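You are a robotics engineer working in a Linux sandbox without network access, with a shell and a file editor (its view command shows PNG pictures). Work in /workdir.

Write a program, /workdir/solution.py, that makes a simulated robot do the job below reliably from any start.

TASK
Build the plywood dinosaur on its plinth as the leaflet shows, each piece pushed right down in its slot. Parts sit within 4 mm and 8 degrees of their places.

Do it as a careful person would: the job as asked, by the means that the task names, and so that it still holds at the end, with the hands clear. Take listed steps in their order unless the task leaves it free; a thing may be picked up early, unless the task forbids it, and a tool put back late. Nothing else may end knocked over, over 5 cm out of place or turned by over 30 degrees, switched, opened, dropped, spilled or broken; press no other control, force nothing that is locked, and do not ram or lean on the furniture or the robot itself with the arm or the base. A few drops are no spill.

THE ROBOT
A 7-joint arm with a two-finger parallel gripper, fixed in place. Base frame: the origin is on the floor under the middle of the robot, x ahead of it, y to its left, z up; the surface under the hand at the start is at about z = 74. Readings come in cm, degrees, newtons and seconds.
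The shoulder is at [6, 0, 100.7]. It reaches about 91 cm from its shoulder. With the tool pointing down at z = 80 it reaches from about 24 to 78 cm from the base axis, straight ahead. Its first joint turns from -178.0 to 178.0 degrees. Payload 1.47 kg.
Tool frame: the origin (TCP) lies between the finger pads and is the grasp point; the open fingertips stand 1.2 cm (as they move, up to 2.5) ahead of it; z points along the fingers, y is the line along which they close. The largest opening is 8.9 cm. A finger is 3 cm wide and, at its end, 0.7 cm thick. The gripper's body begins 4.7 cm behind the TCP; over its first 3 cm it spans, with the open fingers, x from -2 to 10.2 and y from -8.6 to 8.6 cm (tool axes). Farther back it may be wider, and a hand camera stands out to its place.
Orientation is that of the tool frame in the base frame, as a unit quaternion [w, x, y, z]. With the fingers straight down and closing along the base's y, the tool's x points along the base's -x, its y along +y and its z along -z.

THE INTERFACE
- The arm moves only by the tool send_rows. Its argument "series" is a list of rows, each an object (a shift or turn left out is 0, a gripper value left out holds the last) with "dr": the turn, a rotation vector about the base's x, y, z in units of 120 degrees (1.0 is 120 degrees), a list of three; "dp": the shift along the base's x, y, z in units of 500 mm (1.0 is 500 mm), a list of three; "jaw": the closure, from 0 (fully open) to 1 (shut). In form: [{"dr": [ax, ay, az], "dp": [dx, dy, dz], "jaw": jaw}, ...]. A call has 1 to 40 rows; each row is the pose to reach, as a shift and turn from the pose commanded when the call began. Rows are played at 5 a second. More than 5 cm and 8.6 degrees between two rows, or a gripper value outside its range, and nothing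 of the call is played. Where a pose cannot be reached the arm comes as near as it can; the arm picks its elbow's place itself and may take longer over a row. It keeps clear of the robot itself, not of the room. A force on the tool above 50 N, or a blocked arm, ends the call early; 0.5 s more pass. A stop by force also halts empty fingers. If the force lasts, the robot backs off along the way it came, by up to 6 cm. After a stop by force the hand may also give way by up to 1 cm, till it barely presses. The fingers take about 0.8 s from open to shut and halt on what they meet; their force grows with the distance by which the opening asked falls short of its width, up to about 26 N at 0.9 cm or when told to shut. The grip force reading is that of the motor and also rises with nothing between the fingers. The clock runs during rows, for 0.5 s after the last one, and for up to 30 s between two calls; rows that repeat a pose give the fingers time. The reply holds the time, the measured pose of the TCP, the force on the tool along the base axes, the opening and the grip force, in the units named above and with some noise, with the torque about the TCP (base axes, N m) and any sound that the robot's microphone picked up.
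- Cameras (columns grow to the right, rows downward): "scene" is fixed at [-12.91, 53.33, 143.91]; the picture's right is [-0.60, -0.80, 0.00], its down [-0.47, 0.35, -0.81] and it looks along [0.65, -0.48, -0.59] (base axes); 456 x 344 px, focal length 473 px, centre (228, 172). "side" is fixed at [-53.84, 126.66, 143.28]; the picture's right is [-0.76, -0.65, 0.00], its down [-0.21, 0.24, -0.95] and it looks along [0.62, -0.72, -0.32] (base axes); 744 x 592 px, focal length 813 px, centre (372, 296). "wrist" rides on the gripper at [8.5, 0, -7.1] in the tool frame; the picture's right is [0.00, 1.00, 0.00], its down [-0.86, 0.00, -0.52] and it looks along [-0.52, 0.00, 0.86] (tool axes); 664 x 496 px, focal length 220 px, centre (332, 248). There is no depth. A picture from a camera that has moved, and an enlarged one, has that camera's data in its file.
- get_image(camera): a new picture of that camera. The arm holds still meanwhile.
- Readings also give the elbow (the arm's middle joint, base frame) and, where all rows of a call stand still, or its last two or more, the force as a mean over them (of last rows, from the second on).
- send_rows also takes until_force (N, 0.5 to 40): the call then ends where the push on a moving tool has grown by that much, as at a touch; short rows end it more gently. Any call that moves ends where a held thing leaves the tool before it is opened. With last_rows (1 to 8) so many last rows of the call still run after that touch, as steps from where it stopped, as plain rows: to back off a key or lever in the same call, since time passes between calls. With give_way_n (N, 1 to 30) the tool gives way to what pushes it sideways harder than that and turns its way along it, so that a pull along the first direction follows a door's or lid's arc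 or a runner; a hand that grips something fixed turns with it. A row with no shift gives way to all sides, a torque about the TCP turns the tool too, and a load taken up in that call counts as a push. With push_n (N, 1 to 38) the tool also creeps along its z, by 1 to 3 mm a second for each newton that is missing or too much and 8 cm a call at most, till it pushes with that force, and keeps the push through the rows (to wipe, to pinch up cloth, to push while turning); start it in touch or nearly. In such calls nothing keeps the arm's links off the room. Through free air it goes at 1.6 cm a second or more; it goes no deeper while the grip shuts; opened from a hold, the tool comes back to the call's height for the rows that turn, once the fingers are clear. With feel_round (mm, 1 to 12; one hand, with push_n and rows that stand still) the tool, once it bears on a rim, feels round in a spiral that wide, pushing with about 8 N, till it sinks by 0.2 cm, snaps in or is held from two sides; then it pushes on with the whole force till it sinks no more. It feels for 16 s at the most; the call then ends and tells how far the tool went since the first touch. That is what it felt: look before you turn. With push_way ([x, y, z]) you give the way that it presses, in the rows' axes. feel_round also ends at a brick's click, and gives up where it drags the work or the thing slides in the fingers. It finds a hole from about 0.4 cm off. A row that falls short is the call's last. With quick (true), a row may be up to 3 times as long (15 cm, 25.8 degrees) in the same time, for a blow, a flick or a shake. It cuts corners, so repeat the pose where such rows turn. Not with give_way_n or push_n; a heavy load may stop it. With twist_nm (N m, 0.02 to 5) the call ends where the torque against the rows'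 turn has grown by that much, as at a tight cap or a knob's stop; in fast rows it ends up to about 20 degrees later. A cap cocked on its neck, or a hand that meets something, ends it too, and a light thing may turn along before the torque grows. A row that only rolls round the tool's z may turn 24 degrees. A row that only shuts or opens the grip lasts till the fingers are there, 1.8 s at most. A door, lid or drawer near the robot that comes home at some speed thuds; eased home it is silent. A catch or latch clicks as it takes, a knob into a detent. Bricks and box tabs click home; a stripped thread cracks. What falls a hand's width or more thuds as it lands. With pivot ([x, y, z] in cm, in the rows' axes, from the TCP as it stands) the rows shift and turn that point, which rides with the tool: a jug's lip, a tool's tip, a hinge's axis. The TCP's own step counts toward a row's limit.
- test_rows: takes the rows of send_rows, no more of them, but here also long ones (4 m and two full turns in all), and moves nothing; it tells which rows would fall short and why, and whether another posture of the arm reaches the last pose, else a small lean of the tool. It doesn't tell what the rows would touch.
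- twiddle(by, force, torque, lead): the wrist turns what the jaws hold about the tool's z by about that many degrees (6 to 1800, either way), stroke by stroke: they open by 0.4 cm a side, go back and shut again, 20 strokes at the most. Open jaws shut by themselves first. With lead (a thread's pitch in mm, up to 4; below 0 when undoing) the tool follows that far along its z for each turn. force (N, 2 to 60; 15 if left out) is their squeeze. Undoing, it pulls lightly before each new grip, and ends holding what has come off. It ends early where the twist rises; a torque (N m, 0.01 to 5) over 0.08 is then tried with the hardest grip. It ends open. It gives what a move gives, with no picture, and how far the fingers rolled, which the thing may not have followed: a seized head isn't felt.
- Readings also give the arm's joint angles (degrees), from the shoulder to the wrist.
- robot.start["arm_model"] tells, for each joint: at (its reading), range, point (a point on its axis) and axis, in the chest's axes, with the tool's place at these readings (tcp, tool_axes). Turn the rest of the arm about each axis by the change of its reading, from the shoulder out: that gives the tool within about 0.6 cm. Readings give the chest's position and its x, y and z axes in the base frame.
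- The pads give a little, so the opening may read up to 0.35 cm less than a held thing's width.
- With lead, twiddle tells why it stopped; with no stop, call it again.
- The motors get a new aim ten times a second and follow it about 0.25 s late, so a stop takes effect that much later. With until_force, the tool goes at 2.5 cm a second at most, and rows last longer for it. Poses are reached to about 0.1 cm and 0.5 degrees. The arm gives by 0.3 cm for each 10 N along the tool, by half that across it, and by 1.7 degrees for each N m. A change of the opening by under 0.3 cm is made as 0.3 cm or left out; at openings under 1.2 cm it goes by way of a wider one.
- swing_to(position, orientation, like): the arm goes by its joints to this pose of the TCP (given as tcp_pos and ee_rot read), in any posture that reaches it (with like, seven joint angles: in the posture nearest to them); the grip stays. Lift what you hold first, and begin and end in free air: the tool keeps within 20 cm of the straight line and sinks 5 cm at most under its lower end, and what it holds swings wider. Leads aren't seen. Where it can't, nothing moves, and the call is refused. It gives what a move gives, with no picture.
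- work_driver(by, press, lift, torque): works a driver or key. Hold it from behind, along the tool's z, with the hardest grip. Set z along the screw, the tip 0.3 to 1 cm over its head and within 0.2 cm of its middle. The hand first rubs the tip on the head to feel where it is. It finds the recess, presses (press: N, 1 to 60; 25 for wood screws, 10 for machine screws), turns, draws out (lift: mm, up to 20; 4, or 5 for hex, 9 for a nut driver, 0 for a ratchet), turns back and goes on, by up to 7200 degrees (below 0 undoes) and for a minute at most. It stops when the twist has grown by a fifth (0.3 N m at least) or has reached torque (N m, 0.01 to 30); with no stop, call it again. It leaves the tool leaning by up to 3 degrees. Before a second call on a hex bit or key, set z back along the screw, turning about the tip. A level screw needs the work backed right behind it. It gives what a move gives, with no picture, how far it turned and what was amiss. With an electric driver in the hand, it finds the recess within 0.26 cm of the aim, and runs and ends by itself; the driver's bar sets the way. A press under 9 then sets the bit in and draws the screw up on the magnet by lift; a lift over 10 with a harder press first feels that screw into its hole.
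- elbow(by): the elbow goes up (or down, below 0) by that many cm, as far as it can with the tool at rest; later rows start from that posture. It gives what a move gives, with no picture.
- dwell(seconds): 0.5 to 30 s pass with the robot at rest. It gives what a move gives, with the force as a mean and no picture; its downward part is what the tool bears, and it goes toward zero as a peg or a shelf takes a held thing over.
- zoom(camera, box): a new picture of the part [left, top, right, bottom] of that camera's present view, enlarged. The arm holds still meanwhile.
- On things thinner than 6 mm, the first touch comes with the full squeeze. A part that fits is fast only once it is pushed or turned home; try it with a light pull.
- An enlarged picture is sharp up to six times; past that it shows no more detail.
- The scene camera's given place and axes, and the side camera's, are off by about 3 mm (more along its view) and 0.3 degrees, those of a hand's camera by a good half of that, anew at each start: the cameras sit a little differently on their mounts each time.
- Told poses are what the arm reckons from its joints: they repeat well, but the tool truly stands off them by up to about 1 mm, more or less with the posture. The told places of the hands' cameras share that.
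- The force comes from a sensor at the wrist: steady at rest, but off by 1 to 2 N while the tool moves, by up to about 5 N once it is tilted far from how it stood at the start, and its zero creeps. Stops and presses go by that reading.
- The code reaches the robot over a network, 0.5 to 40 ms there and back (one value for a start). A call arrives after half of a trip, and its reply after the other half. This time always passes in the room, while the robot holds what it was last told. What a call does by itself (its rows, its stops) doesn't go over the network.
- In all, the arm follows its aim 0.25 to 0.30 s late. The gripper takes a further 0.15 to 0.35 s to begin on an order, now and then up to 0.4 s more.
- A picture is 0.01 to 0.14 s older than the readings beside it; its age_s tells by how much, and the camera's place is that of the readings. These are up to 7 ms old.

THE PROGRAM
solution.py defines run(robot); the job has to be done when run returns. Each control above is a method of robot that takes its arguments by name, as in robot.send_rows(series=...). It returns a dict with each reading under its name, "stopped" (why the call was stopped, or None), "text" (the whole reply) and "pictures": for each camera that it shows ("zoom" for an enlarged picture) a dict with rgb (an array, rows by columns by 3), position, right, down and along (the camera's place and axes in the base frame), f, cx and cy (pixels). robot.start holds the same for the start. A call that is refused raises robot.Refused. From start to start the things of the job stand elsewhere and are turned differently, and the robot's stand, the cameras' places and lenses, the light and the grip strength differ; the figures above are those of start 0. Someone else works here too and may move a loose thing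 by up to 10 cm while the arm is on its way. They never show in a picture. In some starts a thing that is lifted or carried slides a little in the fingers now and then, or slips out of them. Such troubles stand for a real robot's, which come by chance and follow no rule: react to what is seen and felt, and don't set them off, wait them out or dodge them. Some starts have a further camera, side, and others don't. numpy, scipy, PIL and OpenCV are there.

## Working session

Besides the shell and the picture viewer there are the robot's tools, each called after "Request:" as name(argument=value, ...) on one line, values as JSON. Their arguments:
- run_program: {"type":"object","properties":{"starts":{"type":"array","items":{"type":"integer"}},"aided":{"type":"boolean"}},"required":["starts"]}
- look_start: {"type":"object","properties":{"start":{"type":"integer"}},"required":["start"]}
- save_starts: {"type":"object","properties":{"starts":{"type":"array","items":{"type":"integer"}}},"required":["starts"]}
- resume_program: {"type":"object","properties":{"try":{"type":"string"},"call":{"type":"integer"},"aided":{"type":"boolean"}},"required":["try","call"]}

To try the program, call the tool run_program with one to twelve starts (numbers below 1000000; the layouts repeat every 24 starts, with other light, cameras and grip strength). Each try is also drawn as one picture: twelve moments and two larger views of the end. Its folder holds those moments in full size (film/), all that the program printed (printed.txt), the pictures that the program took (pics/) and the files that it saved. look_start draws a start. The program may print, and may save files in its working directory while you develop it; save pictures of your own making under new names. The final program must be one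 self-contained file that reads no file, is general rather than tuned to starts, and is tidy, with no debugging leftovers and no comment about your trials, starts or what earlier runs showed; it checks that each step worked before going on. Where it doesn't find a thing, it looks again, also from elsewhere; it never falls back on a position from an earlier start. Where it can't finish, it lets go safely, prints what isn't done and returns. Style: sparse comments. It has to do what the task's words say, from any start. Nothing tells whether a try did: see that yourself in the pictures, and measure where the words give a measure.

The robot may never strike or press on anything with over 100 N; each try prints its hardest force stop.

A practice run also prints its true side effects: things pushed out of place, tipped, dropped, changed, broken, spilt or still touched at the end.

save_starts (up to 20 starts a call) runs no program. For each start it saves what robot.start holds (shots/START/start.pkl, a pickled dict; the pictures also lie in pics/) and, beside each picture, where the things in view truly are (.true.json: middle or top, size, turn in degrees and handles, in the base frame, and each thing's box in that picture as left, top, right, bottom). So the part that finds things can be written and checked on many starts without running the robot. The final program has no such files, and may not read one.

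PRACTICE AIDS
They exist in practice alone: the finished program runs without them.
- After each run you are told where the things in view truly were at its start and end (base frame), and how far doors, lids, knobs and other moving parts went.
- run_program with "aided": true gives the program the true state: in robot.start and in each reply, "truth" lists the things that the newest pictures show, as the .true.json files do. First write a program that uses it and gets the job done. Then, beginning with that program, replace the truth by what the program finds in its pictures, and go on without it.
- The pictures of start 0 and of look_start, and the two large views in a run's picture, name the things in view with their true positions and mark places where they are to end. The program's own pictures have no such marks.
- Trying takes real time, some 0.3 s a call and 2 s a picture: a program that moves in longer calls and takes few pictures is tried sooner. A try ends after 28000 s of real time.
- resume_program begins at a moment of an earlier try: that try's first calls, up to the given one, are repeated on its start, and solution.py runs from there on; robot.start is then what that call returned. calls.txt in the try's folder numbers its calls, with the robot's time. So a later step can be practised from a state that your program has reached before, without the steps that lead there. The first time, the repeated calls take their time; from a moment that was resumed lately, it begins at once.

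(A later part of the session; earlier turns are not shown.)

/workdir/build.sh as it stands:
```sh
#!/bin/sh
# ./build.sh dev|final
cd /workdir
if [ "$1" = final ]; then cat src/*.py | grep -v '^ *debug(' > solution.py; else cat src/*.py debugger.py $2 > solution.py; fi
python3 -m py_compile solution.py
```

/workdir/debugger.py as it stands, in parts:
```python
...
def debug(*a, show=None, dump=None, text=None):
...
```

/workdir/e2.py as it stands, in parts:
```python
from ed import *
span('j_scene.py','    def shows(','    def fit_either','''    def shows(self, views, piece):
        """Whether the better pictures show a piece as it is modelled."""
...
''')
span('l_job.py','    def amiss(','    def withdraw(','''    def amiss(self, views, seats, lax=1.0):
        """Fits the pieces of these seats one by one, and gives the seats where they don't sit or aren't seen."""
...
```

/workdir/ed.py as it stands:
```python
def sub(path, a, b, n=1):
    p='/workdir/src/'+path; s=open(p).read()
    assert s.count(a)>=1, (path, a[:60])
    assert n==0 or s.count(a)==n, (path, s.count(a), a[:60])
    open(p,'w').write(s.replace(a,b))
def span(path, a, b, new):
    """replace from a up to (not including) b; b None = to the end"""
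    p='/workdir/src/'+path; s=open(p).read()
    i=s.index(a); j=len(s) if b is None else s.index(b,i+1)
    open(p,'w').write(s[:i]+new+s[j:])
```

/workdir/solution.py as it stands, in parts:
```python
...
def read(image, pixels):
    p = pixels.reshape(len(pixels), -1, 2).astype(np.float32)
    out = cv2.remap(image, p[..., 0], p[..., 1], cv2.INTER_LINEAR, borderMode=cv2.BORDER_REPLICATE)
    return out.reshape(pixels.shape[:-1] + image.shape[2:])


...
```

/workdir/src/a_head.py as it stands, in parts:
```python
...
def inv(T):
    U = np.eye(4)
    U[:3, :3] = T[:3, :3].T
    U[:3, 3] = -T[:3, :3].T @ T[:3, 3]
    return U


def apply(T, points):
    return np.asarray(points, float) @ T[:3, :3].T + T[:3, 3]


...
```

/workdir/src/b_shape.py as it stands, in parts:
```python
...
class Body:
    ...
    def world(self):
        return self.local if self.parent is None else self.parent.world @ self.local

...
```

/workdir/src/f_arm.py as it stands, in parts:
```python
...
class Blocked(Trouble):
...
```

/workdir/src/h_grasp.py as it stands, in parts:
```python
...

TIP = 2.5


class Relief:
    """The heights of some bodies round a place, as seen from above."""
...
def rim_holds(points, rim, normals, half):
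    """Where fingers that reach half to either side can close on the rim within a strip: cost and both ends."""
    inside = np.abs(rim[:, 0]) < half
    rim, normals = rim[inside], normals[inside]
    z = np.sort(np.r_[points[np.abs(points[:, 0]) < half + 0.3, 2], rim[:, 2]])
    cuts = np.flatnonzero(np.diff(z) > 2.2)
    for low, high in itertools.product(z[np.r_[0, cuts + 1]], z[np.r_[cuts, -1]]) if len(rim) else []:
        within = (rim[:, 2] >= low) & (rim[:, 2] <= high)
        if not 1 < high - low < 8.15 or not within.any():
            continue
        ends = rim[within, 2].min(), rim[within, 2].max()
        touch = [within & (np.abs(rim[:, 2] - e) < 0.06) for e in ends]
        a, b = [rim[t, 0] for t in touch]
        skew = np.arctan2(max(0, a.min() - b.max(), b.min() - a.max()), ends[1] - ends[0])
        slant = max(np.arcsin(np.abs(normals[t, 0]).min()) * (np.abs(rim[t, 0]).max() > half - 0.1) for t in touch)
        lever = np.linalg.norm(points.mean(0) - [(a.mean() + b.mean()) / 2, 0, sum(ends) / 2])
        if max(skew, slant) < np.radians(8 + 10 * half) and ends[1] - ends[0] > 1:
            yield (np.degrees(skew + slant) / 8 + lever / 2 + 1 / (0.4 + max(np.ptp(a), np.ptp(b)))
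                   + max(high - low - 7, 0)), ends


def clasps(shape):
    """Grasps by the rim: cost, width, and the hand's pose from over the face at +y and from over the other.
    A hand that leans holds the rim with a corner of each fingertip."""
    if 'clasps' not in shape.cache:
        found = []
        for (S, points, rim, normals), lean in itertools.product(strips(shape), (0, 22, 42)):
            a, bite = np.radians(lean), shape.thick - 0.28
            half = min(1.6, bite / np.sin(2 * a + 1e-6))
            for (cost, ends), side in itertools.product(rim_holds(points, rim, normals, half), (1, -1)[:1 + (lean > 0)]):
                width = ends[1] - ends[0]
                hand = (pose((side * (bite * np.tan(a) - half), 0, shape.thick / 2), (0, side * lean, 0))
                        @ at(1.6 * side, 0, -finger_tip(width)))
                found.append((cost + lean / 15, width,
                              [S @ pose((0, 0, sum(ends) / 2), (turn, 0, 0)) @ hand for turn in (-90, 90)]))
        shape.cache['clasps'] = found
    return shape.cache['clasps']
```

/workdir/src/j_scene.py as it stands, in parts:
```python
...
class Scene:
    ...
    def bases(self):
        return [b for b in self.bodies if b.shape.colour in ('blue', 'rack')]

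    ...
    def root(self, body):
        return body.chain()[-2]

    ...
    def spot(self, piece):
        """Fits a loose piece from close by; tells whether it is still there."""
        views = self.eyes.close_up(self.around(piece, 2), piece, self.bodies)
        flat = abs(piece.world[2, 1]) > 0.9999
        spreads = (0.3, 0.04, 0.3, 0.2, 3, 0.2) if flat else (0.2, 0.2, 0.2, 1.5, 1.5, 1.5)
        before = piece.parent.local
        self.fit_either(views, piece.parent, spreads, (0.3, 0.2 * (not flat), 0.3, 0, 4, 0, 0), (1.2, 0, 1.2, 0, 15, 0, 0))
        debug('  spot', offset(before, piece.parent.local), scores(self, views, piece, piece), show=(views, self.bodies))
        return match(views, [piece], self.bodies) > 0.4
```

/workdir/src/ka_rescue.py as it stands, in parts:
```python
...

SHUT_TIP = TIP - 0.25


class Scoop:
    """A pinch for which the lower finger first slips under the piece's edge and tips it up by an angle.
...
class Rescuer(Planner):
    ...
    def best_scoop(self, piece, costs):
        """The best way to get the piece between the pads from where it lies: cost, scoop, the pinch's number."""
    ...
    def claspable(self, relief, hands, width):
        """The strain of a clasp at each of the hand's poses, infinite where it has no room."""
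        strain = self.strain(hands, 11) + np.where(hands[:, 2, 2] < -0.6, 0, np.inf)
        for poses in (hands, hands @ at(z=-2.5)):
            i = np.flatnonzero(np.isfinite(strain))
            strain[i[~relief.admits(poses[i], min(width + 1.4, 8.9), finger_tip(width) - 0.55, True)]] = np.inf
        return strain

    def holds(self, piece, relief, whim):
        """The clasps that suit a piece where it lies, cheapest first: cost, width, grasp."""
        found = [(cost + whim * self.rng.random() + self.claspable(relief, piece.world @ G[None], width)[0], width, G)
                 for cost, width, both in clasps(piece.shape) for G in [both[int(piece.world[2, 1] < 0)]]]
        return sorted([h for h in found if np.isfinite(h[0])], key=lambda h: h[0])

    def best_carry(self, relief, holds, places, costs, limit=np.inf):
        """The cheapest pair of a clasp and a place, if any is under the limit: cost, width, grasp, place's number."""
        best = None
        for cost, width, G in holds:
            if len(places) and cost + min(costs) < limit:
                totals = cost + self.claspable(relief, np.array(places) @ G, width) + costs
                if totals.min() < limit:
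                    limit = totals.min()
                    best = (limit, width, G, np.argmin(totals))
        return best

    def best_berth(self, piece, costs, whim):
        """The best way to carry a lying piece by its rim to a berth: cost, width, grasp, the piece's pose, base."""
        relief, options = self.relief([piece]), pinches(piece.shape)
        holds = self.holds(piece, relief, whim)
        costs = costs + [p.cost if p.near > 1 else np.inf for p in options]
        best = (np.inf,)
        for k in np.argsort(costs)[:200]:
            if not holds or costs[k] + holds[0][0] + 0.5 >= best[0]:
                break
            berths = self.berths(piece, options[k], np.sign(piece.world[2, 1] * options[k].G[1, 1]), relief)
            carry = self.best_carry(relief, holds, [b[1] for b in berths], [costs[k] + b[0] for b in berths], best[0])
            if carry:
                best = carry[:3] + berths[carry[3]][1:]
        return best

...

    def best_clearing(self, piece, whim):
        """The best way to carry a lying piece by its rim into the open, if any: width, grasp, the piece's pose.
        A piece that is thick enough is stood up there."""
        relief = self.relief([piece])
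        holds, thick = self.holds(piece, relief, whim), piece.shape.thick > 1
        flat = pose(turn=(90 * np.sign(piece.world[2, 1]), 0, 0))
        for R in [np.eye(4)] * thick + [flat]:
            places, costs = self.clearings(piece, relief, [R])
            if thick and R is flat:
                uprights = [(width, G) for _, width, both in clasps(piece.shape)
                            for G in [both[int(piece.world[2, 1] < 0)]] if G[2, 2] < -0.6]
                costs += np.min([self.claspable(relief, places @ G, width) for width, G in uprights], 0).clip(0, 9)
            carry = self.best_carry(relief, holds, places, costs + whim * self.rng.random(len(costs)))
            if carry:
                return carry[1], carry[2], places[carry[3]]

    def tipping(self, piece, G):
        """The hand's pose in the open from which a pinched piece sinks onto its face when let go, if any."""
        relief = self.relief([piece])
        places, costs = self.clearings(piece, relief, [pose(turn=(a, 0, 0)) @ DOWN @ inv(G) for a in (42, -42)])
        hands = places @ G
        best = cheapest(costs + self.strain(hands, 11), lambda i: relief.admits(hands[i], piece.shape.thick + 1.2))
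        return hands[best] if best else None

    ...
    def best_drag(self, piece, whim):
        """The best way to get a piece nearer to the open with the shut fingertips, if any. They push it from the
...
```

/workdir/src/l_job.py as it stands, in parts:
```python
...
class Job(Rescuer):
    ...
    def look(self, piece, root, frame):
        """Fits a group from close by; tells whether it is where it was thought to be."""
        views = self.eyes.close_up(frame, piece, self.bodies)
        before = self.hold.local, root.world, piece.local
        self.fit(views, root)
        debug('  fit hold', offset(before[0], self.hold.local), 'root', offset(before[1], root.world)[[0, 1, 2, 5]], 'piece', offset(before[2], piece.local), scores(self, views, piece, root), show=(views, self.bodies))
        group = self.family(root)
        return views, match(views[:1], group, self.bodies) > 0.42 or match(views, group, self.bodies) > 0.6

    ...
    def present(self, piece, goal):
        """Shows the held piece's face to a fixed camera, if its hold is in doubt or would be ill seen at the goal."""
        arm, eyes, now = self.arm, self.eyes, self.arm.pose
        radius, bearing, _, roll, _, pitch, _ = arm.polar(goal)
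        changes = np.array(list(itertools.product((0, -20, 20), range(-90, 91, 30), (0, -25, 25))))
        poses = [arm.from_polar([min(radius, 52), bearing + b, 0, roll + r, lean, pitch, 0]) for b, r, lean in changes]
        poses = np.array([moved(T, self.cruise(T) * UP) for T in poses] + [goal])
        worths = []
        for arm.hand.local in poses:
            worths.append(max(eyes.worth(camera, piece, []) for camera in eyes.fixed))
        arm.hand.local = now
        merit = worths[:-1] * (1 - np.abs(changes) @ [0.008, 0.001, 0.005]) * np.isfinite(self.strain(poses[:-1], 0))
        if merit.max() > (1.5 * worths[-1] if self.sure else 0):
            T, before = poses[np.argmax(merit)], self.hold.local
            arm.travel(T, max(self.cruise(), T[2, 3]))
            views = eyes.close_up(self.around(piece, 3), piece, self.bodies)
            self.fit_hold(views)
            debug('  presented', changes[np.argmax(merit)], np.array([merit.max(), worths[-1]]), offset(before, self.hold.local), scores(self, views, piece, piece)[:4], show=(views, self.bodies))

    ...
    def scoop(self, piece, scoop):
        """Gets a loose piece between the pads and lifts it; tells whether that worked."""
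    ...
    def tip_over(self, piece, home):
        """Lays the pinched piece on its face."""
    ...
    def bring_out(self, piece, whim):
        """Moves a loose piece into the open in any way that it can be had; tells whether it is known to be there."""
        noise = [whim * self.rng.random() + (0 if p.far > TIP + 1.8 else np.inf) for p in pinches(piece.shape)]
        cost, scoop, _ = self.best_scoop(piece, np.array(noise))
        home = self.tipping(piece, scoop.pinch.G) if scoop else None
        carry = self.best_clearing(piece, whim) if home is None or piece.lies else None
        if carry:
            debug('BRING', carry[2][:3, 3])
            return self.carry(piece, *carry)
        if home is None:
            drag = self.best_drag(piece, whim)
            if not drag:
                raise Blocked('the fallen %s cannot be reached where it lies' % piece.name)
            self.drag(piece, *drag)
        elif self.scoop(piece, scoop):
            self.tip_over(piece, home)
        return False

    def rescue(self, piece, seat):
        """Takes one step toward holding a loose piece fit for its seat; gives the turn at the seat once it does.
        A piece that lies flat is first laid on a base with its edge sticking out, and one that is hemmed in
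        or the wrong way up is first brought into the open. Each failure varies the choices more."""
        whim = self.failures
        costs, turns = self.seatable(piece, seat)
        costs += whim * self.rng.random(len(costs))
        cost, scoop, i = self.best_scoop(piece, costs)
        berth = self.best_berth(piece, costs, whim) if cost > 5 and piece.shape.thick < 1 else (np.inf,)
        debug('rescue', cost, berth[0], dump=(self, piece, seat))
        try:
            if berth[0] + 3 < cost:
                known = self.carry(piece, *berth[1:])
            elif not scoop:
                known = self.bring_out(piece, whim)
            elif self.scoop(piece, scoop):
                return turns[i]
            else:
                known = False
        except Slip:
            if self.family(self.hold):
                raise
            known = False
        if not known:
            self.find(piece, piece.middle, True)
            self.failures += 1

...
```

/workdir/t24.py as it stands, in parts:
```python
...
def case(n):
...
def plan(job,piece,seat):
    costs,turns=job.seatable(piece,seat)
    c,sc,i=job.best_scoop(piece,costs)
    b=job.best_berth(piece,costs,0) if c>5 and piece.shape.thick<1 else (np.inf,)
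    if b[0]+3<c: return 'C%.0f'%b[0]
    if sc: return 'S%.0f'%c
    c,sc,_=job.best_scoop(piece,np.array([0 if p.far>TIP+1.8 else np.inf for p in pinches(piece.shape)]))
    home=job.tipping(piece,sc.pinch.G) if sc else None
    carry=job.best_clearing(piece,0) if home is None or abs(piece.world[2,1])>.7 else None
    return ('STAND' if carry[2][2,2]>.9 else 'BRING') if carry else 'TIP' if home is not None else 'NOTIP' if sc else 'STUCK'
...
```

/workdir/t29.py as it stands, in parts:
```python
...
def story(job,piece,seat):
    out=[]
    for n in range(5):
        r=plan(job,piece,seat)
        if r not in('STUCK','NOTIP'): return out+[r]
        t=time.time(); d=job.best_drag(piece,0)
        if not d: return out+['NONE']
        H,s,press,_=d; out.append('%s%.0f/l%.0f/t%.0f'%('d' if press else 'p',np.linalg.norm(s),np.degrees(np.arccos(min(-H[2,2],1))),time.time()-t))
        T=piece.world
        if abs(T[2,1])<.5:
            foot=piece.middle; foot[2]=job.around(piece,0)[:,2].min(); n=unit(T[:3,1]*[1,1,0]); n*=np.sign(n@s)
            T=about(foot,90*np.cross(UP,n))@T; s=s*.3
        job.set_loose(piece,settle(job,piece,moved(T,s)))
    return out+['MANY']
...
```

```bash
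cd /workdir && cat src/a_head.py src/b_shape.py src/c_kit.py src/d_vision.py; sed -n 62,200p src/e_find.py
```

```text
"""Builds the plywood dinosaur. Lengths are in cm, angles in degrees, forces in N."""
import contextlib
import functools
import itertools

import cv2
import numpy as np
from scipy import ndimage
from scipy.spatial import ConvexHull
from scipy.spatial.transform import Rotation

UP = np.array([0.0, 0.0, 1.0])


# ---------------------------------------------------------------- geometry

def unit(v):
    v = np.asarray(v, float)
    return v / (np.linalg.norm(v, axis=-1, keepdims=True) + 1e-12)


def pose(shift=(0, 0, 0), turn=(0, 0, 0)):
    T = np.eye(4)
    T[:3, :3] = Rotation.from_rotvec(np.array(turn, float), degrees=True).as_matrix()
    T[:3, 3] = shift
    return T


def at(x=0.0, y=0.0, z=0.0, yaw=0.0):
    return pose((x, y, z), (0, 0, yaw))


def about(point, turn):
    return pose(point, turn) @ pose(-np.array(point))


def inv(T):
    U = np.eye(4)
    U[:3, :3] = T[:3, :3].T
    U[:3, 3] = -T[:3, :3].T @ T[:3, 3]
    return U


def apply(T, points):
    return np.asarray(points, float) @ T[:3, :3].T + T[:3, 3]


def turn_of(T):
    return Rotation.from_matrix(T[:3, :3]).as_rotvec(degrees=True)


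def offset(A, B):
    """Shift and turn that take A to B, in A's axes."""
    D = inv(A) @ B
    return np.r_[D[:3, 3], turn_of(D)]


def heading(v):
    return float(np.degrees(np.arctan2(v[1], v[0])))


def wrap(angle):
    return (angle + 180.0) % 360.0 - 180.0


def moved(T, shift):
    U = T.copy()
    U[..., :3, 3] += shift
    return U


def cheapest(costs, test):
    """The index of the lowest cost that passes the test, which takes many indices at once, or None."""
    order = np.argsort(costs, axis=None)[:np.isfinite(costs).sum()]
    for part in np.split(order, [40, 200, *range(600, len(order), 600)]):
        index = np.unravel_index(part, costs.shape)
        passed = test(*index)
        if passed.any():
            return tuple(i[passed][0] for i in index)


class Shape:
    """An outline in the x-z plane, extruded along y, with the mouths of slots on its top."""

    def __init__(self, outline, thick, colour=None, mouths=()):
        o = np.array(outline, float)
        if np.sum(o[:, 0] * np.roll(o[:, 1], -1) - o[:, 1] * np.roll(o[:, 0], -1)) < 0:
            o = o[::-1]
        self.outline, self.thick, self.colour = o, thick, colour
        self.low = np.array([o[:, 0].min(), -thick / 2, o[:, 1].min()])
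        self.high = np.array([o[:, 0].max(), thick / 2, o[:, 1].max()])
        self.middle = (self.low + self.high) / 2
        self.corners = np.array(list(itertools.product(*zip(self.low, self.high))))
        self.symmetric = bool(abs(self.middle[0]) < 0.01)
        v = np.c_[o[:, 0], np.zeros(len(o)), o[:, 1]]
        w = np.roll(v, -1, 0)
        rim = unit(np.cross(w - v, [0, -1, 0]))
        side = np.tile([0.0, 1.0, 0.0], (len(o), 1))
        half = side * thick / 2
        sharp = np.sum(rim * np.roll(rim, 1, 0), 1) < 0.9
        edges = [np.c_[v + half, w + half, rim, side, np.ones(len(o))],
                 np.c_[v - half, w - half, rim, -side, np.ones(len(o))],
                 np.c_[v - half, v + half, rim, np.roll(rim, 1, 0), sharp]]
        for (x, y, dx, dy), (extra, deep) in itertools.product(mouths, ((0.32, 0), (0.04, 0.14))):
            c = np.array([[x + i * (dx + extra) / 2, y + j * (dy + extra) / 2, self.high[2] - deep]
                          for i, j in ((-1, -1), (1, -1), (1, 1), (-1, 1))])
            edges.append(np.c_[c, np.roll(c, -1, 0), np.tile(3 * UP, (4, 2)), np.ones(4)])
        self.edges = np.vstack(edges)
        self.rim = rim
        self.cache = {}

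    def edge_points(self, step):
        """Points along all edges: place, tangent, the two faces' normals, sharpness."""
        step = 2 ** (round(2 * np.log2(max(step, 0.06))) / 2)
        if step not in self.cache:
            a, b = self.edges[:, :3], self.edges[:, 3:6]
            count = np.round(np.linalg.norm(b - a, axis=1) / step).astype(int)
            e = np.repeat(np.arange(len(a)), count)
            s = np.concatenate([(np.arange(n) + 0.5) / n for n in count if n])[:, None]
            self.cache[step] = np.c_[a[e] + s * (b - a)[e], unit(b - a)[e], self.edges[e, 6:]]
        return self.cache[step]

    def face_points(self, step=None):
        """Points spread over all faces, with their normals."""
        size = self.high - self.low
        step = step or np.sqrt((size[0] * size[2] + size[0] * size[1]) / 160)
        if ('faces', step) not in self.cache:
            x, z = np.meshgrid(*[np.arange(self.low[i] + step / 2, self.high[i], step) for i in (0, 2)])
            flat = np.c_[x.ravel(), z.ravel()]
            flat = flat[self.contains(flat)]
            rows = [np.c_[flat[:, 0], np.full(len(flat), s * self.thick / 2), flat[:, 1],
                          np.tile([0, s, 0], (len(flat), 1))] for s in (-1, 1)]
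            across = max(1, round(self.thick / step))
            for a, b, n in zip(self.outline, np.roll(self.outline, -1, 0), self.rim):
                along = round(np.linalg.norm(b - a) / step)
                for i, j in itertools.product(range(along), range(across)):
                    p = a + (b - a) * (i + 0.5) / along
                    rows.append([[p[0], ((j + 0.5) / across - 0.5) * self.thick, p[1], *n]])
            self.cache['faces', step] = np.vstack(rows)
        return self.cache['faces', step]

    def contains(self, flat):
        a, b = self.outline, np.roll(self.outline, -1, 0)
        x, z = flat[:, :1], flat[:, 1:]
        spans = (a[:, 1] > z) != (b[:, 1] > z)
        cut = a[:, 0] + (z - a[:, 1]) * (b - a)[:, 0] / ((b - a)[:, 1] + 1e-12)
        return np.sum(spans & (x < cut), 1) % 2 == 1

    def blocks(self, points, eye):
        """Which lines from points to the eye (own axes) pass through the shape."""
        ray = eye - points + 1e-9
        s0, s1 = (self.low - points) / ray, (self.high - points) / ray
        enter = np.maximum(np.minimum(s0, s1).max(1), 0)
        leave = np.minimum(np.maximum(s0, s1).min(1), 1)
        hit = enter < leave
        if len(self.outline) > 4 and hit.any():
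            p = (points + enter[:, None] * ray)[hit][:, ::2]
            d = ((leave - enter)[:, None] * ray)[hit][:, None, ::2]
            a = self.outline[None] - p[:, None]
            e = (np.roll(self.outline, -1, 0) - self.outline)[None]
            det = d[..., 0] * e[..., 1] - d[..., 1] * e[..., 0] + 1e-15
            s = (a[..., 0] * e[..., 1] - a[..., 1] * e[..., 0]) / det
            t = (a[..., 0] * d[..., 1] - a[..., 1] * d[..., 0]) / det
            hit[hit] = np.any((s > 0) & (s < 1) & (t > 0) & (t < 1), 1) | self.contains(p + d[:, 0] / 2)
        return hit


def mirrored(half):
    return half + [(-x, z) for x, z in half[::-1] if x]


def block(length, width, height, colour=None, mouths=()):
    """A box on the table; its lowest edges are lost in shadow and left out."""
    shape = Shape([(-length / 2, 0), (length / 2, 0), (length / 2, height), (-length / 2, height)],
                  width, colour, mouths)
    shape.edges = shape.edges[np.maximum(shape.edges[:, 2], shape.edges[:, 5]) > 0]
    return shape


class Body:
    """A thing, or a bare frame, whose pose is kept relative to a parent."""

    def __init__(self, name, shape=None, parent=None, local=None):
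        self.name, self.shape, self.parent = name, shape, parent
        self.local = self.rest = np.eye(4) if local is None else local

    @property
    def world(self):
        return self.local if self.parent is None else self.parent.world @ self.local

    @property
    def middle(self):
        return apply(self.world, self.shape.middle)

    @property
    def loose(self):
        return self.parent.name == 'loose'

    @property
    def lies(self):
        return abs(self.world[2, 1]) > 0.7

    def put(self, parent, world):
        self.parent = parent
        self.local = self.rest = inv(parent.world) @ world

    def chain(self):
        return [self] + (self.parent.chain() if self.parent else [])


# ---------------------------------------------------------------- the kit

PLY = 0.6


def notch(depth, z=0.0):
    return [(0, z + depth), (0.32, z + depth), (0.32, z + 0.14), (0.46, z)]


def leg(inner, outer, arch, shoulder):
    return Shape(mirrored([
        (0, 4.7), (arch, 4.5), (inner - 0.1, 3.4), (inner, 0.1), (inner + 0.1, 0), (outer - 0.1, 0),
        (outer, 0.1), (outer, 1.8), (outer + 0.4, 4.2), (outer + 0.4, 5), (outer - 0.1, 6.8), (shoulder, 8),
        (1.2, 8.1), (0.47, 7.97), (0.32, 7.8), (0.32, 6.4), (0, 6.4)]), PLY, 'leg')


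def rib_top(z):
    return [(2.5, z - 0.4), (2.26, z - 0.32), (2.12, z - 0.44), (2.12, z - 1.3), (1.48, z - 1.3),
            (1.48, z - 0.23), (1.3, z), (0, z)]


def easel(width, length, lean, depth):
    """A board that leans back, and the space of its prop; only the board's edges show."""
    top = (length * np.sin(np.radians(lean)), length * np.cos(np.radians(lean)) + 0.6)
    shape = Shape([(0, 0.6), (depth, 0.6), top], width, 'print')
    shape.edges = shape.edges[np.maximum(shape.edges[:, 0], shape.edges[:, 3]) < depth]
    return shape


SHAPES = {
    'narrow leg': leg(1.9, 3.3, 1.1, 2.2),
    'wide leg': leg(2.5, 4.3, 1.7, 3.0),
    'fern': Shape(mirrored([
        (0, 0), (0.8, 0), (0.9, 0.1), (0.9, 1.6), (2.2, 2.6), (2.8, 3.8), (2.8, 4.1), (2, 3.9), (1.9, 5.7),
        (0.8, 4.4), (0.6, 5.7), (0, 6.6)]), PLY, 'teal'),
    'backbone': Shape([
        (-15.9, 4.5), (-15.8, 4.6), (-14.2, 4.6), (-14.1, 4.5), (-14.1, 3.1), (-12, 3.1), (-10, 4.1),
        (-7.5, 5.6), (-5.46, 6.64), (-5.32, 6.57), (-5.32, 5.3), (-4.68, 5.3), (-4.68, 6.9), (-4.54, 7.1),
        (-2.5, 8), (-0.46, 8.48), (-0.32, 8.4), (-0.32, 7), (0.32, 7), (0.32, 8.56), (0.46, 8.7), (2.5, 9),
        (4.54, 9), (4.68, 8.86), (4.68, 7.4), (5.32, 7.4), (5.32, 8.82), (5.46, 8.95), (7.5, 8.7),
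        (9.54, 8.12), (9.68, 7.96), (9.68, 6.4), (10.32, 6.4), (10.32, 7.75), (10.46, 7.85), (13.5, 6.8),
        (16.54, 6.12), (16.68, 5.94), (16.68, 5), (17.32, 5), (17.32, 5.78), (17.46, 5.9), (20.74, 5.82),
        (20.88, 5.67), (20.88, 4.8), (21.52, 4.8), (21.52, 5.64), (21.66, 5.78), (24.7, 5.5), (24.7, 5),
        (21.7, 3.6), (18, 3.1), (14.5, 2.4), (11.7, 1.2), (9.7, 0), (7.96, 0), (7.82, 0.14), (7.82, 1.4),
        (7.18, 1.4), (7.18, 0.14), (7.04, 0), (-7.04, 0), (-7.18, 0.14), (-7.18, 1.4), (-7.82, 1.4),
        (-7.82, 0.14), (-7.96, 0), (-8.7, 0), (-11, 0.6), (-14.7, 1), (-15.9, 1.8)], PLY, 'birch'),
    'head': Shape([
        (-4.8, 0.7), (-4.5, 0.2), (-3.8, 0), (1.5, 0), (1.9, 0.7), (1.9, 2.1), (1.3, 3), (0.2, 3.4),
        (-1.2, 3.2), (-2.76, 2.32), (-4.4, 1.9), (-4.8, 1.3)], 1.84, 'green'),
    'small rib': Shape(mirrored(notch(1.4, 2.4) + [
        (1.5, 2.4), (2.2, 1.6), (2.5, 0), (3.4, 0), (4, 2.2), (4, 3), (3.2, 5.2)] + rib_top(7)), PLY, 'birch'),
    'large rib': Shape(mirrored(notch(1.4, 3.8) + [
        (1.5, 3.8), (3.1, 3), (3.4, 0), (4.3, 0), (4.9, 3.6), (4.9, 4.4), (4.1, 6.6)] + rib_top(8.4)),
        PLY, 'green'),
    'yellow plate': Shape(mirrored(notch(1) + [
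        (1.2, 0), (1.7, 2.2), (1.7, 2.5), (1.25, 3.25), (0.4, 4.3), (0, 4.5)]), PLY, 'yellow'),
    'orange plate': Shape(mirrored(notch(1) + [
        (1.2, 0), (2.1, 2.2), (2.1, 2.5), (1.6, 3.95), (0.4, 5.4), (0, 5.6)]), PLY, 'orange'),
    'tail spikes': Shape(mirrored(notch(1) + [
        (1.2, 0), (2.7, 6.05), (2.7, 6.4), (2.4, 6.3), (0.8, 3.7), (0, 3.5)]), PLY, 'red'),
    'plinth': block(29, 13, 2, 'blue', [
        (-10, 2.6, PLY, 1.4), (-10, -2.6, PLY, 1.4), (5, 3.4, PLY, 1.8), (5, -3.4, PLY, 1.8),
        (11.8, -4.2, 1.8, PLY)]),
    'rib rack': block(23.5, 17, 2, 'rack'),
    'plate rack': block(20.5, 20, 1.8, 'rack'),
    'backbone rack': block(28, 6, 1.8, 'rack'),
    'leaflet': easel(42, 29.7, 30.5, 17),
}

# What each rack holds: kind, x, y and the height of its foot.
STOCK = {
    'rib rack': [('narrow leg', -6, 6.5, 0.8), ('wide leg', 5.5, 6.5, 0.8),
                 ('large rib', -5.8, 0, 0.8), ('large rib', 5.8, 0, 0.8),
                 ('small rib', -5.5, -6.5, 0.8), ('small rib', 5.5, -6.5, 0.8)],
    'plate rack': [('yellow plate', -7.5, -8.25, 0.9), ('orange plate', 0, -8.25, 0.9),
                   ('yellow plate', 7.5, -8.25, 0.9), ('orange plate', -7.5, -2.75, 0.9),
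                   ('yellow plate', 0, -2.75, 0.9), ('orange plate', 7.5, -2.75, 0.9),
                   ('yellow plate', -7.5, 2.75, 0.9), ('orange plate', 0, 2.75, 0.9),
                   ('tail spikes', 7.5, 2.75, 0.9), ('fern', -3.75, 8.25, 0.9), ('tail spikes', 3.75, 8.25, 0.9)],
    'backbone rack': [('backbone', 1.2, 0, 0.9)],
}

# Mean and spread of ln(R/G), ln(B/G) and ln(G), less those of the table top.
COLOURS = {
    'table': ((0.0, 0.0, -0.15), (0.04, 0.05, 0.45)),
    'blue': ((-0.09, 0.12, -0.15), (0.03, 0.035, 0.4)),
    'green': ((-0.31, -0.46, -0.7), (0.09, 0.13, 0.5)),
    'rack': ((0.26, -0.25, -0.8), (0.05, 0.07, 0.4)),
    'birch': ((0.15, -0.24, -0.45), (0.04, 0.055, 0.35)),
    'leg': ((0.35, -0.42, -0.95), (0.055, 0.09, 0.45)),
    'yellow': ((0.22, -0.87, -0.65), (0.06, 0.25, 0.5)),
    'orange': ((0.6, -0.62, -1.05), (0.1, 0.18, 0.5)),
    'red': ((0.72, -0.09, -1.45), (0.2, 0.09, 0.55)),
    'teal': ((-0.56, -0.02, -1.0), (0.18, 0.07, 0.55)),
}


def finger_tip(width):
    return np.sqrt(5.5 ** 2 - (width / 2 - 0.9) ** 2) - 3.0


def hand_screens(T, width):
    """Fingers and palm, a little oversize, as shapes that hide things from a camera."""
    w, tip = width / 2 + 0.02, finger_tip(width)
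    pad = Shape([(w, tip + 0.1), (w + 0.8, tip + 0.1), (w + 0.8, tip - 3.9), (w, tip - 3.9)], 3.4)
    link = Shape([(w + 0.5, tip - 0.6), (w + 1.5, tip - 0.6), (w + 1.5, tip - 3), (w + 2.4, tip - 3.5),
                  (w + 5.6, -5), (w + 5.6, -9), (w, -9), (w, tip - 3.5)], 2.6)
    palm = Shape([(-2.2, -4.6), (2.2, -4.6), (3.6, -10), (4, -22), (-6, -22), (-6, -8), (-2.8, -8)], 11)
    return [(palm, T)] + [(s, T @ at(yaw=a)) for s in (pad, link) for a in (90, -90)]


# ---------------------------------------------------------------- fitting models to pictures

class View:
    """A picture. mount and slack are the errors of the camera's told pose, lasting and for this picture."""

    def __init__(self, picture, mount, screens=()):
        self.rgb, self.mount, self.screens = picture['rgb'], mount, list(screens)
        self.f = float(picture['f'])
        self.centre = np.array([picture['cx'], picture['cy']]) - 0.5
        self.size = np.array(self.rgb.shape[1::-1])
        axes = np.array([picture['right'], picture['down'], picture['along']]).T
        self.told = np.eye(4)
        self.told[:3, :3] = Rotation.from_matrix(axes).as_matrix()
        self.told[:3, 3] = picture['position']
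        self.slack = Body('slack')
        self.levels = {}

    @property
    def world(self):
        return self.told @ self.mount.local @ self.slack.local

    def level(self, blur):
        if blur not in self.levels:
            self.levels[blur] = cv2.GaussianBlur(np.sqrt(self.rgb.astype(np.float32) + 12), (0, 0), blur)
        return self.levels[blur]

    def project(self, points):
        v = apply(inv(self.world), points)
        depth = np.maximum(v[..., 2:], 1e-3)
        return self.f * v[..., :2] / depth + self.centre, depth[..., 0]

    def inside(self, pixels, margin=3):
        return np.all((pixels > margin) & (pixels < self.size - 1 - margin), -1)

    def scale(self, point):
        return self.f / max(self.project(point)[1], 5.0)

    def clear(self, points, bodies):
        eye = self.world[:3, 3]
        free = np.ones(len(points), bool)
        for shape, T in self.screens + [(b.shape, b.world) for b in bodies]:
            U = inv(T)
            free &= ~shape.blocks(apply(U, points), apply(U, eye))
        return free


def read(image, pixels):
    p = pixels.reshape(len(pixels), -1, 2).astype(np.float32)
    out = cv2.remap(image, p[..., 0], p[..., 1], cv2.INTER_LINEAR, borderMode=cv2.BORDER_REPLICATE)
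    return out.reshape(pixels.shape[:-1] + image.shape[2:])


class Edges:
    """The edges of some bodies that a view should show, and the picture's contrast across them."""

    def __init__(self, view, bodies, others, reach, spacing=4.0, blur=0.8):
        self.view, self.bodies = view, bodies
        eye = view.world[:3, 3]
        rows = []
        for i, body in enumerate(bodies):
            T = body.world
            e = body.shape.edge_points(spacing / view.scale(body.middle))
            look = unit(apply(inv(T), eye) - e[:, :3])
            f1, f2 = np.sum(e[:, 6:9] * look, 1), np.sum(e[:, 9:12] * look, 1)
            contour = np.minimum(f1, f2) < 0
            keep = (np.maximum(f1, f2) > 0.02) & (contour | (e[:, 12] > 0))
            keep &= np.abs(np.sum(e[:, 3:6] * look, 1)) < 0.96
            keep &= view.inside(view.project(apply(T, e[:, :3]))[0])
            lifted = apply(T, e[:, :3] + 0.03 * (e[:, 6:9] + e[:, 9:12]))
            rows.append(np.c_[e[:, :3], apply(T, e[:, :3]), e[:, 3:6] @ T[:3, :3].T, lifted,
                              contour, np.full(len(e), i)][keep])
        rows = np.vstack(rows)
        rows = rows[view.clear(rows[:, 9:12], others)]
        self.points, self.contour, self.owner = rows[:, :3], rows[:, 12] > 0, rows[:, 13].astype(int)
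        self.pixels = view.project(rows[:, 3:6])[0]
        along = unit(view.project(rows[:, 3:6] + 0.01 * rows[:, 6:9])[0] - self.pixels)
        self.normal = along[:, ::-1] * [1, -1]
        self.step = blur / 1.6
        n = int(reach / self.step) + 2
        self.steps = np.arange(-n, n + 1) * self.step
        self.contrast = np.zeros((len(rows), len(self.steps)), np.float32)
        if len(rows):
            line = self.pixels[:, None] + self.steps[None, :, None] * self.normal[:, None]
            a, b, c = [read(view.level(blur), line + k * 1.8 * blur * along[:, None]) for k in (-1, 0, 1)]
            across = np.linalg.norm(np.gradient(a + b + c, axis=1), axis=2) * 1.6 / 3
            slope = np.linalg.norm(a - c, axis=2) / 3.6
            self.contrast = np.maximum(across - slope, 0) * view.inside(line, 1)
            self.floor = 2.5 * np.quantile(across, 0.3) + 0.01

    def linearise(self, free):
        """Where each point lies along its normal now, and how that changes with the free poses."""
        X = np.zeros_like(self.points)
        for i, body in enumerate(self.bodies):
            X[self.owner == i] = apply(body.world, self.points[self.owner == i])
        C = self.view.world
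        pixels, depth = self.view.project(X)
        g = np.c_[self.normal * self.view.f, -np.sum(self.normal * (pixels - self.view.centre), 1)]
        g = (g / depth[:, None]) @ C[:3, :3].T
        J = np.zeros((len(X), 6 * len(free)))
        for k, node in enumerate(free):
            if node in (self.view.mount, self.view.slack):
                T, sign = C, -np.ones(len(X))
            else:
                T, sign = node.world, np.array([node in b.chain() for b in self.bodies], float)[self.owner]
            if sign.any():
                J[:, 6 * k:6 * k + 6] = sign[:, None] * np.c_[
                    g @ T[:3, :3], np.radians(np.cross(X - T[:3, 3], g) @ T[:3, :3])]
        return np.sum(self.normal * (pixels - self.pixels), 1), J

    def peaks(self, count=4):
        g = self.contrast
        top = (g[:, 1:-1] > g[:, :-2]) & (g[:, 1:-1] >= g[:, 2:]) & (g[:, 1:-1] > self.floor)
        height = np.where(top, g[:, 1:-1], 0)
        j = np.argsort(-height, 1)[:, :count]
        i = np.arange(len(g))[:, None]
        a, b, c = g[i, j], g[i, j + 1], g[i, j + 2]
        place = self.steps[j + 1] + self.step * np.clip((a - c) / (2 * (a - 2 * b + c) - 1e-9), -1, 1)
        return place, height[i, j] / (height[i, j] + 2 * self.floor)


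def search(views, bodies, others, node, spans, blur=1.6):
    """Moves node to where, within spans along its own axes, the edges match best."""
    spans = np.array(spans, float)
    sets = []
    for view in views:
        e = Edges(view, bodies, others, 1, 5.0, blur)
        if len(e.points) > 5:
            J = e.linearise([node])[1]
            reach = min(float(np.max(np.abs(J) @ spans)) + 2, 150)
            sets.append((Edges(view, bodies, others, reach, 5.0, blur), J))
    if not sets:
        return
    speed = np.max([np.quantile(np.abs(J), 0.9, axis=0) for _, J in sets], 0)
    counts = np.ceil(spans * speed / (1.3 * blur))
    while np.prod(2 * counts + 1) > 30000:
        counts[np.argmax(counts)] -= 1
    grid = np.array(list(itertools.product(*[np.linspace(-s, s, int(2 * n + 1)) if n else [0.0]
                                             for s, n in zip(spans, counts)])), np.float32)
    score = np.zeros(len(grid))
    for e, J in sets:
        strength = e.contrast / (e.contrast + 3 * e.floor)
        skip = 1 + len(J) // 400
        for row, j in zip(strength[::skip], (J[::skip] / e.step).astype(np.float32)):
            score += skip * row[np.clip(np.rint(grid @ j).astype(int) + len(row) // 2, 0, len(row) - 1)]
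    score *= 1 - 0.04 * np.sum((grid / (spans + 1e-9)) ** 2, 1)
    best = grid[np.argmax(score)]
    node.local = node.local @ pose(best[:3], best[3:])


def refine(views, bodies, others, free, reaches=(4.0, 2.0), prior=None):
    """Least squares on the nearest edges. free maps bodies and mounts to their six spreads."""
    nodes = list(free)
    start = {n: (prior or {}).get(n, n.local.copy()) for n in nodes}
    spread = np.maximum(np.concatenate([free[n] for n in nodes]), 1e-5)
    for reach in reaches:
        sets = [e for e in (Edges(v, bodies, others, reach + 1) for v in views) if len(e.points)]
        found = [e.peaks() for e in sets]
        for width in np.geomspace(reach, max(reach / 3, 1.0), 5):
            H = np.diag(spread ** -2.0)
            rhs = -np.concatenate([offset(start[n], n.local) for n in nodes]) / spread ** 2
            for e, (place, strength) in zip(sets, found):
                now, J = e.linearise(nodes)
                miss = place - now[:, None]
                weight = strength / (1 + (miss / (0.6 * width)) ** 2) ** 2
                pick = np.arange(len(now)), np.argmax(weight, 1)
                H += J.T @ (J * weight[pick][:, None])
                rhs += J.T @ (weight[pick] * miss[pick])
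            for n, d in zip(nodes, np.linalg.solve(H, rhs).reshape(-1, 6)):
                n.local = n.local @ pose(d[:3], d[3:])


def match(views, bodies, others):
    """The share of the bodies' expected edge points that the pictures show."""
    found = total = 0
    for view in views:
        e = Edges(view, bodies, others, 3)
        if len(e.points):
            place, strength = e.peaks()
            found += np.any((np.abs(place) < 1.3) & (strength > 0.42), 1).sum()
            total += len(place)
    return found / (total + 3)


def sightings(views, root, bodies, others, centre, span, cell, facing=None):
    """The likeliest poses of a group that stands on the table, by sliding its colours over the pictures."""
    level = root.world
    level[:2, 3] = 0
    size = int(span / cell)
    grid = np.stack(np.meshgrid(*[c + cell * np.arange(-size, size + 1) for c in centre[:2]]), -1)
    hidden = [covered(v, others) for v in views]
    maps, samples = {}, []
    for body in bodies:
        p = body.shape.face_points()
        T = level @ inv(root.world) @ body.world
        p = apply(T, p[:, :3])[p[:, 3:] @ T[2, :3] > (0.5 if body.shape.thick > 2 else -0.5)]
        for x, y, z in p[np.random.default_rng(0).permutation(len(p))[:max(12, 90 // len(bodies))
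                                                                      if body is not bodies[0] else 90]]:
            samples.append((x, y, (body.shape.colour, round(z / cell) * cell)))
    for colour, z in {s[2] for s in samples}:
        found, total = 0, 0.5
        for view, mask in zip(views, hidden):
            pixels = view.project(np.dstack([grid, np.full(grid.shape[:2], z)]))[0]
            weight = view.inside(pixels) * (1 - read(mask, pixels))
            found, total = found + weight * read(likeness(view, colour), pixels), total + weight
        maps[colour, z] = np.float32(found / total)
    flat = np.array([s[:2] + (0,) for s in samples])
    radius = np.linalg.norm(flat, axis=1).max()
    pad = int(radius / cell) + 2
    maps = {k: np.pad(m, pad) for k, m in maps.items()}
    yaws = np.linspace(0, 360, 4 * int(np.clip(1.2 * radius / cell, 6, 20)), endpoint=False)
    if facing is not None:
        yaws = yaws[np.abs(wrap(yaws - facing)) < 35]
    score = np.zeros((len(yaws),) + grid.shape[:2], np.float32)
    for plane, yaw in zip(score, yaws):
        for (j, i, _), s in zip(np.rint(apply(at(yaw=yaw), flat) / cell).astype(int) + pad, samples):
            plane += maps[s[2]][i:i + len(grid), j:j + len(grid)]
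    poses = []
    floor = 0.6 * score.max()
    while len(poses) < (5 if facing is None else 12) and score.max() > floor:
        k, i, j = np.unravel_index(np.argmax(score), score.shape)
        poses.append(at(*grid[i, j], 0, yaws[k]) @ level)
        score[np.abs(wrap(yaws - yaws[k])) < 30, max(i - 4, 0):i + 5, max(j - 4, 0):j + 5] = 0
    return poses
```

```bash
cd /workdir && cat > e1.py <<'E'
from ed import *
span('h_grasp.py','        if max(skew, slant) < np.radians(8 + 10 * half) and','def clasps(','''        askew = np.degrees(max(skew, slant))
        if askew < 25 and ends[1] - ends[0] > 1:
            yield (np.degrees(skew + slant) / 8 + lever / 2 + 1 / (0.4 + max(np.ptp(a), np.ptp(b)))
                   + max(high - low - 7, 0) + DOUBTFUL * (askew > 9 + 10 * half)), ends


''')
sub('h_grasp.py','TIP = 2.5\n','TIP = 2.5\nSHUT_TIP = TIP - 0.25\nDOUBTFUL = 20.0\n')
sub('ka_rescue.py','SHUT_TIP = TIP - 0.25\n\n\n','')
span('ka_rescue.py','    def holds(self, piece, relief, whim):','    def best_carry(','''    def holds(self, piece, relief, whim, limit):
        """The clasps under a limit of cost that suit a piece where it lies, cheapest first: cost, width, grasp."""
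        found = [(cost + whim * self.rng.random() + self.claspable(relief, piece.world @ G[None], width)[0], width, G)
                 for cost, width, both in clasps(piece.shape) if cost < limit
                 for G in [both[int(piece.world[2, 1] < 0)]]]
        return sorted([h for h in found if np.isfinite(h[0])], key=lambda h: h[0])

''')
sub('ka_rescue.py','        holds = self.holds(piece, relief, whim)\n','        holds = self.holds(piece, relief, whim, DOUBTFUL)\n')
sub('ka_rescue.py','def best_clearing(self, piece, whim):','def best_clearing(self, piece, whim, limit):')
sub('ka_rescue.py','holds, thick = self.holds(piece, relief, whim),','holds, thick = self.holds(piece, relief, whim, limit),')
span('l_job.py','        cost, scoop, _ = self.best_scoop(piece, np.array(noise))','    def rescue(','''        scoop = self.best_scoop(piece, np.array(noise))[1]
        home = self.tipping(piece, scoop.pinch.G) if scoop else None
        carry = self.best_clearing(piece, whim, DOUBTFUL) if home is None or piece.lies else None
        drag = None
        if home is None and not carry:
            drag = self.best_drag(piece, whim)
            carry = self.best_clearing(piece, whim, np.inf) if not drag or whim % 4 == 3 else None
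        if carry:
            debug('BRING', carry[2][:3, 3])
            return self.carry(piece, *carry)
        if drag:
            self.drag(piece, *drag)
        elif home is None:
            raise Blocked('the fallen %s cannot be reached where it lies' % piece.name)
        elif self.scoop(piece, scoop):
            self.tip_over(piece, home)
        return False

''')
E
python3 e1.py; sed -i 's/job.best_clearing(piece,0)/job.best_clearing(piece,0,DOUBTFUL)/' t24.py; sed -i "s/return out+\['NONE'\]/return out+['DOUBT' if job.best_clearing(piece,0,np.inf) else 'NONE']/" t29.py; python3 t29.py 038_178_079_5 043_194_016_1 043_177_056_4 038_175_120_7 033_179_071_3
```

```text
038_178_079_5 NONE
043_194_016_1 DOUBT
043_177_056_4 d8/l15/t1 NONE
038_175_120_7 NONE
033_179_071_3 NONE
```

```bash
cd /workdir && cat > t43.py <<'E'
from t24 import *
for n in sys.argv[1:]:
    job,piece,seat=case(n); P=job.bodies[0].world
    print(n,apply(inv(P),piece.middle),inv(P)[:3,:3]@piece.world[:3,1],'robot',apply(inv(P),job.arm.shoulder)[:2],[ (b.name,apply(inv(P),b.middle)[:2]) for b in job.bases()[1:]],sum(bool(s.piece) for s in job.seats),[job.best_drag(piece,0) is not None for _ in range(5)])
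E
python3 t43.py 038_178_079_5 038_175_120_7 043_177_056_4 033_179_071_3 043_175_045_1 043_175_081_5
```

```text
038_178_079_5 [ 3.19 15.32  0.46] [0.06 0.09 0.99] robot [ 5.45 50.26] [('rib rack', array([34.34, -5.01])), ('plate rack', array([-33.49,  -2.39])), ('backbone rack', array([-1.93, 14.78]))] 12 [False, False, False, False, False]
038_175_120_7 [9.02 2.34 2.29] [-0.  0.  1.] robot [  1.19 -53.36] [('rib rack', array([-31.53,  -0.2 ])), ('plate rack', array([31.56, -0.96])), ('backbone rack', array([-10.56, -18.05]))] 14 [True, True, True, True, True]
043_177_056_4 [14.32  2.73  2.27] [-0.  0. -1.] robot [  3.7  -47.62] [('rib rack', array([-29.29,  -3.46])), ('plate rack', array([32.84, -2.35])), ('backbone rack', array([ -6.88, -20.6 ]))] 10 [True, True, True, True, True]
033_179_071_3 [-13.13   0.61   4.83] [ 0.01 -1.    0.  ] robot [-24.33 -52.86] [('rib rack', array([-29.84,  11.14])), ('plate rack', array([ 28.1 , -21.72])), ('backbone rack', array([-13.8 , -16.32]))] 12 [False, False, False, False, False]
043_175_045_1 [0.6  1.48 2.52] [-0.   -0.01  1.  ] robot [  1.21 -53.21] [('rib rack', array([-31.43,  -0.04])), ('plate rack', array([31.51, -1.21])), ('backbone rack', array([-10.61, -17.91]))] 9 [False, False, False, False, False]
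043_175_081_5 [11.48  1.17  5.06] [ 0.11  0.99 -0.  ] robot [  1.18 -53.36] [('rib rack', array([-31.41,  -0.11])), ('plate rack', array([31.53, -1.2 ])), ('backbone rack', array([-10.58, -18.04]))] 14 [False, False, False, False, False]
```

```bash
cd /workdir && cat > e1.py <<'E'
from ed import *
sub('l_job.py','        before = self.hold.local, root.world, piece.local\n','        before = self.hold.local, root.world, piece.local  # dev\n')
sub('l_job.py','''            T, before = poses[np.argmax(merit)], self.hold.local
''','''            T = poses[np.argmax(merit)]
            before = self.hold.local  # dev
''')
sub('j_scene.py','        before = piece.parent.local\n','        before = piece.parent.local  # dev\n')
E
python3 e1.py; sed -i "s/grep -v '^ \*debug('/grep -v '^ *debug(\\\\|# dev\$'/" build.sh; cat build.sh; sh build.sh final; wc solution.py; grep -n "debug\|# dev\|before" solution.py; awk 'length>120 {print FILENAME": "FNR": "length": "$0}' solution.py
cat > t44.py <<'E'
import ast,collections,re
s=open('solution.py').read(); t=ast.parse(s)
words=collections.Counter(re.findall(r'[A-Za-z_]\w*',s))
for n in ast.walk(t):
    if isinstance(n,(ast.FunctionDef,ast.ClassDef)) and words[n.name]<2 and n.name not in('__init__','run'): print('unused def',n.name)
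    if isinstance(n,ast.FunctionDef):
        st={x.id for x in ast.walk(n) if isinstance(x,ast.Name) and isinstance(x.ctx,ast.Store)}|{a.arg for a in n.args.args}
        ld={x.id for x in ast.walk(n) if isinstance(x,ast.Name) and isinstance(x.ctx,ast.Load)}
        u=st-ld-{'_','self'}
        if u: print(n.name,'unused',u)
at_s={x.attr for x in ast.walk(t) if isinstance(x,ast.Attribute) and isinstance(x.ctx,ast.Store)}
at_l={x.attr for x in ast.walk(t) if isinstance(x,ast.Attribute) and isinstance(x.ctx,ast.Load)}
print('attrs',at_s-at_l)
for n in t.body:
    if isinstance(n,ast.Assign):
        for x in ast.walk(n.targets[0]):
            if isinstance(x,ast.Name) and words[x.id]<2: print('const',x.id)
import builtins
g=set(dir(builtins))
for n in ast.walk(t):
    if isinstance(n,ast.Name) and isinstance(n.ctx,ast.Store): g.add(n.id)
    if isinstance(n,(ast.FunctionDef,ast.ClassDef)): g.add(n.name)
    if isinstance(n,ast.arg): g.add(n.arg)
    if isinstance(n,ast.alias): g.add(n.asname or n.name)
    if isinstance(n,ast.ExceptHandler): g.add(n.name)
print('undefined',{n.id for n in ast.walk(t) if isinstance(n,ast.Name)}-g)
import symtable
def walk(tb,top):
    for c in tb.get_children():
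        if c.get_type()=='function':
            for y in c.get_symbols():
                if y.is_global() and y.get_name() not in top and not hasattr(builtins,y.get_name()): print('global?',c.get_name(),y.get_name())
        walk(c,top)
tb=symtable.symtable(s,'s','exec'); walk(tb,set(tb.get_identifiers()))
E
python3 t44.py
```

```text
#!/bin/sh
# ./build.sh dev|final
cd /workdir
if [ "$1" = final ]; then cat src/*.py | grep -v '^ *debug(\|# dev$' > solution.py; else cat src/*.py debugger.py $2 > solution.py; fi
python3 -m py_compile solution.py
  2310  14343 115153 solution.py
1298:        before, root.local = root.local, np.eye(4)
1311:        root.local = T if good else before
1575:        before = rack.local
1581:            rack.local = moved(before, shift)
1583:            rack.local = before
1796:        run-ups before and after."""
solution.py: 893: 122:                 self.note(self.robot.swing_to(position=T[:3, 3].tolist(), orientation=[w, x, y, z], like=joints.tolist()))
solution.py: 1166: 121:             for (cost, ends), side in itertools.product(rim_holds(points, rim, normals, half), (1, -1)[:1 + (lean > 0)]):
solution.py: 1479: 123:         self.fit_either(views, piece.parent, spreads, (0.3, 0.2 * (not flat), 0.3, 0, 4, 0, 0), (1.2, 0, 1.2, 0, 15, 0, 0))
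solution.py: 1647: 125:         totals[(steep < 0.55) | ((angles < 0) & (slope > 10)) | ((size > 25) & (upright | (piece.shape.thick > 1)))] = np.inf
sightings unused {'plane'}
attrs {'angle', 'contour'}
undefined set()
```

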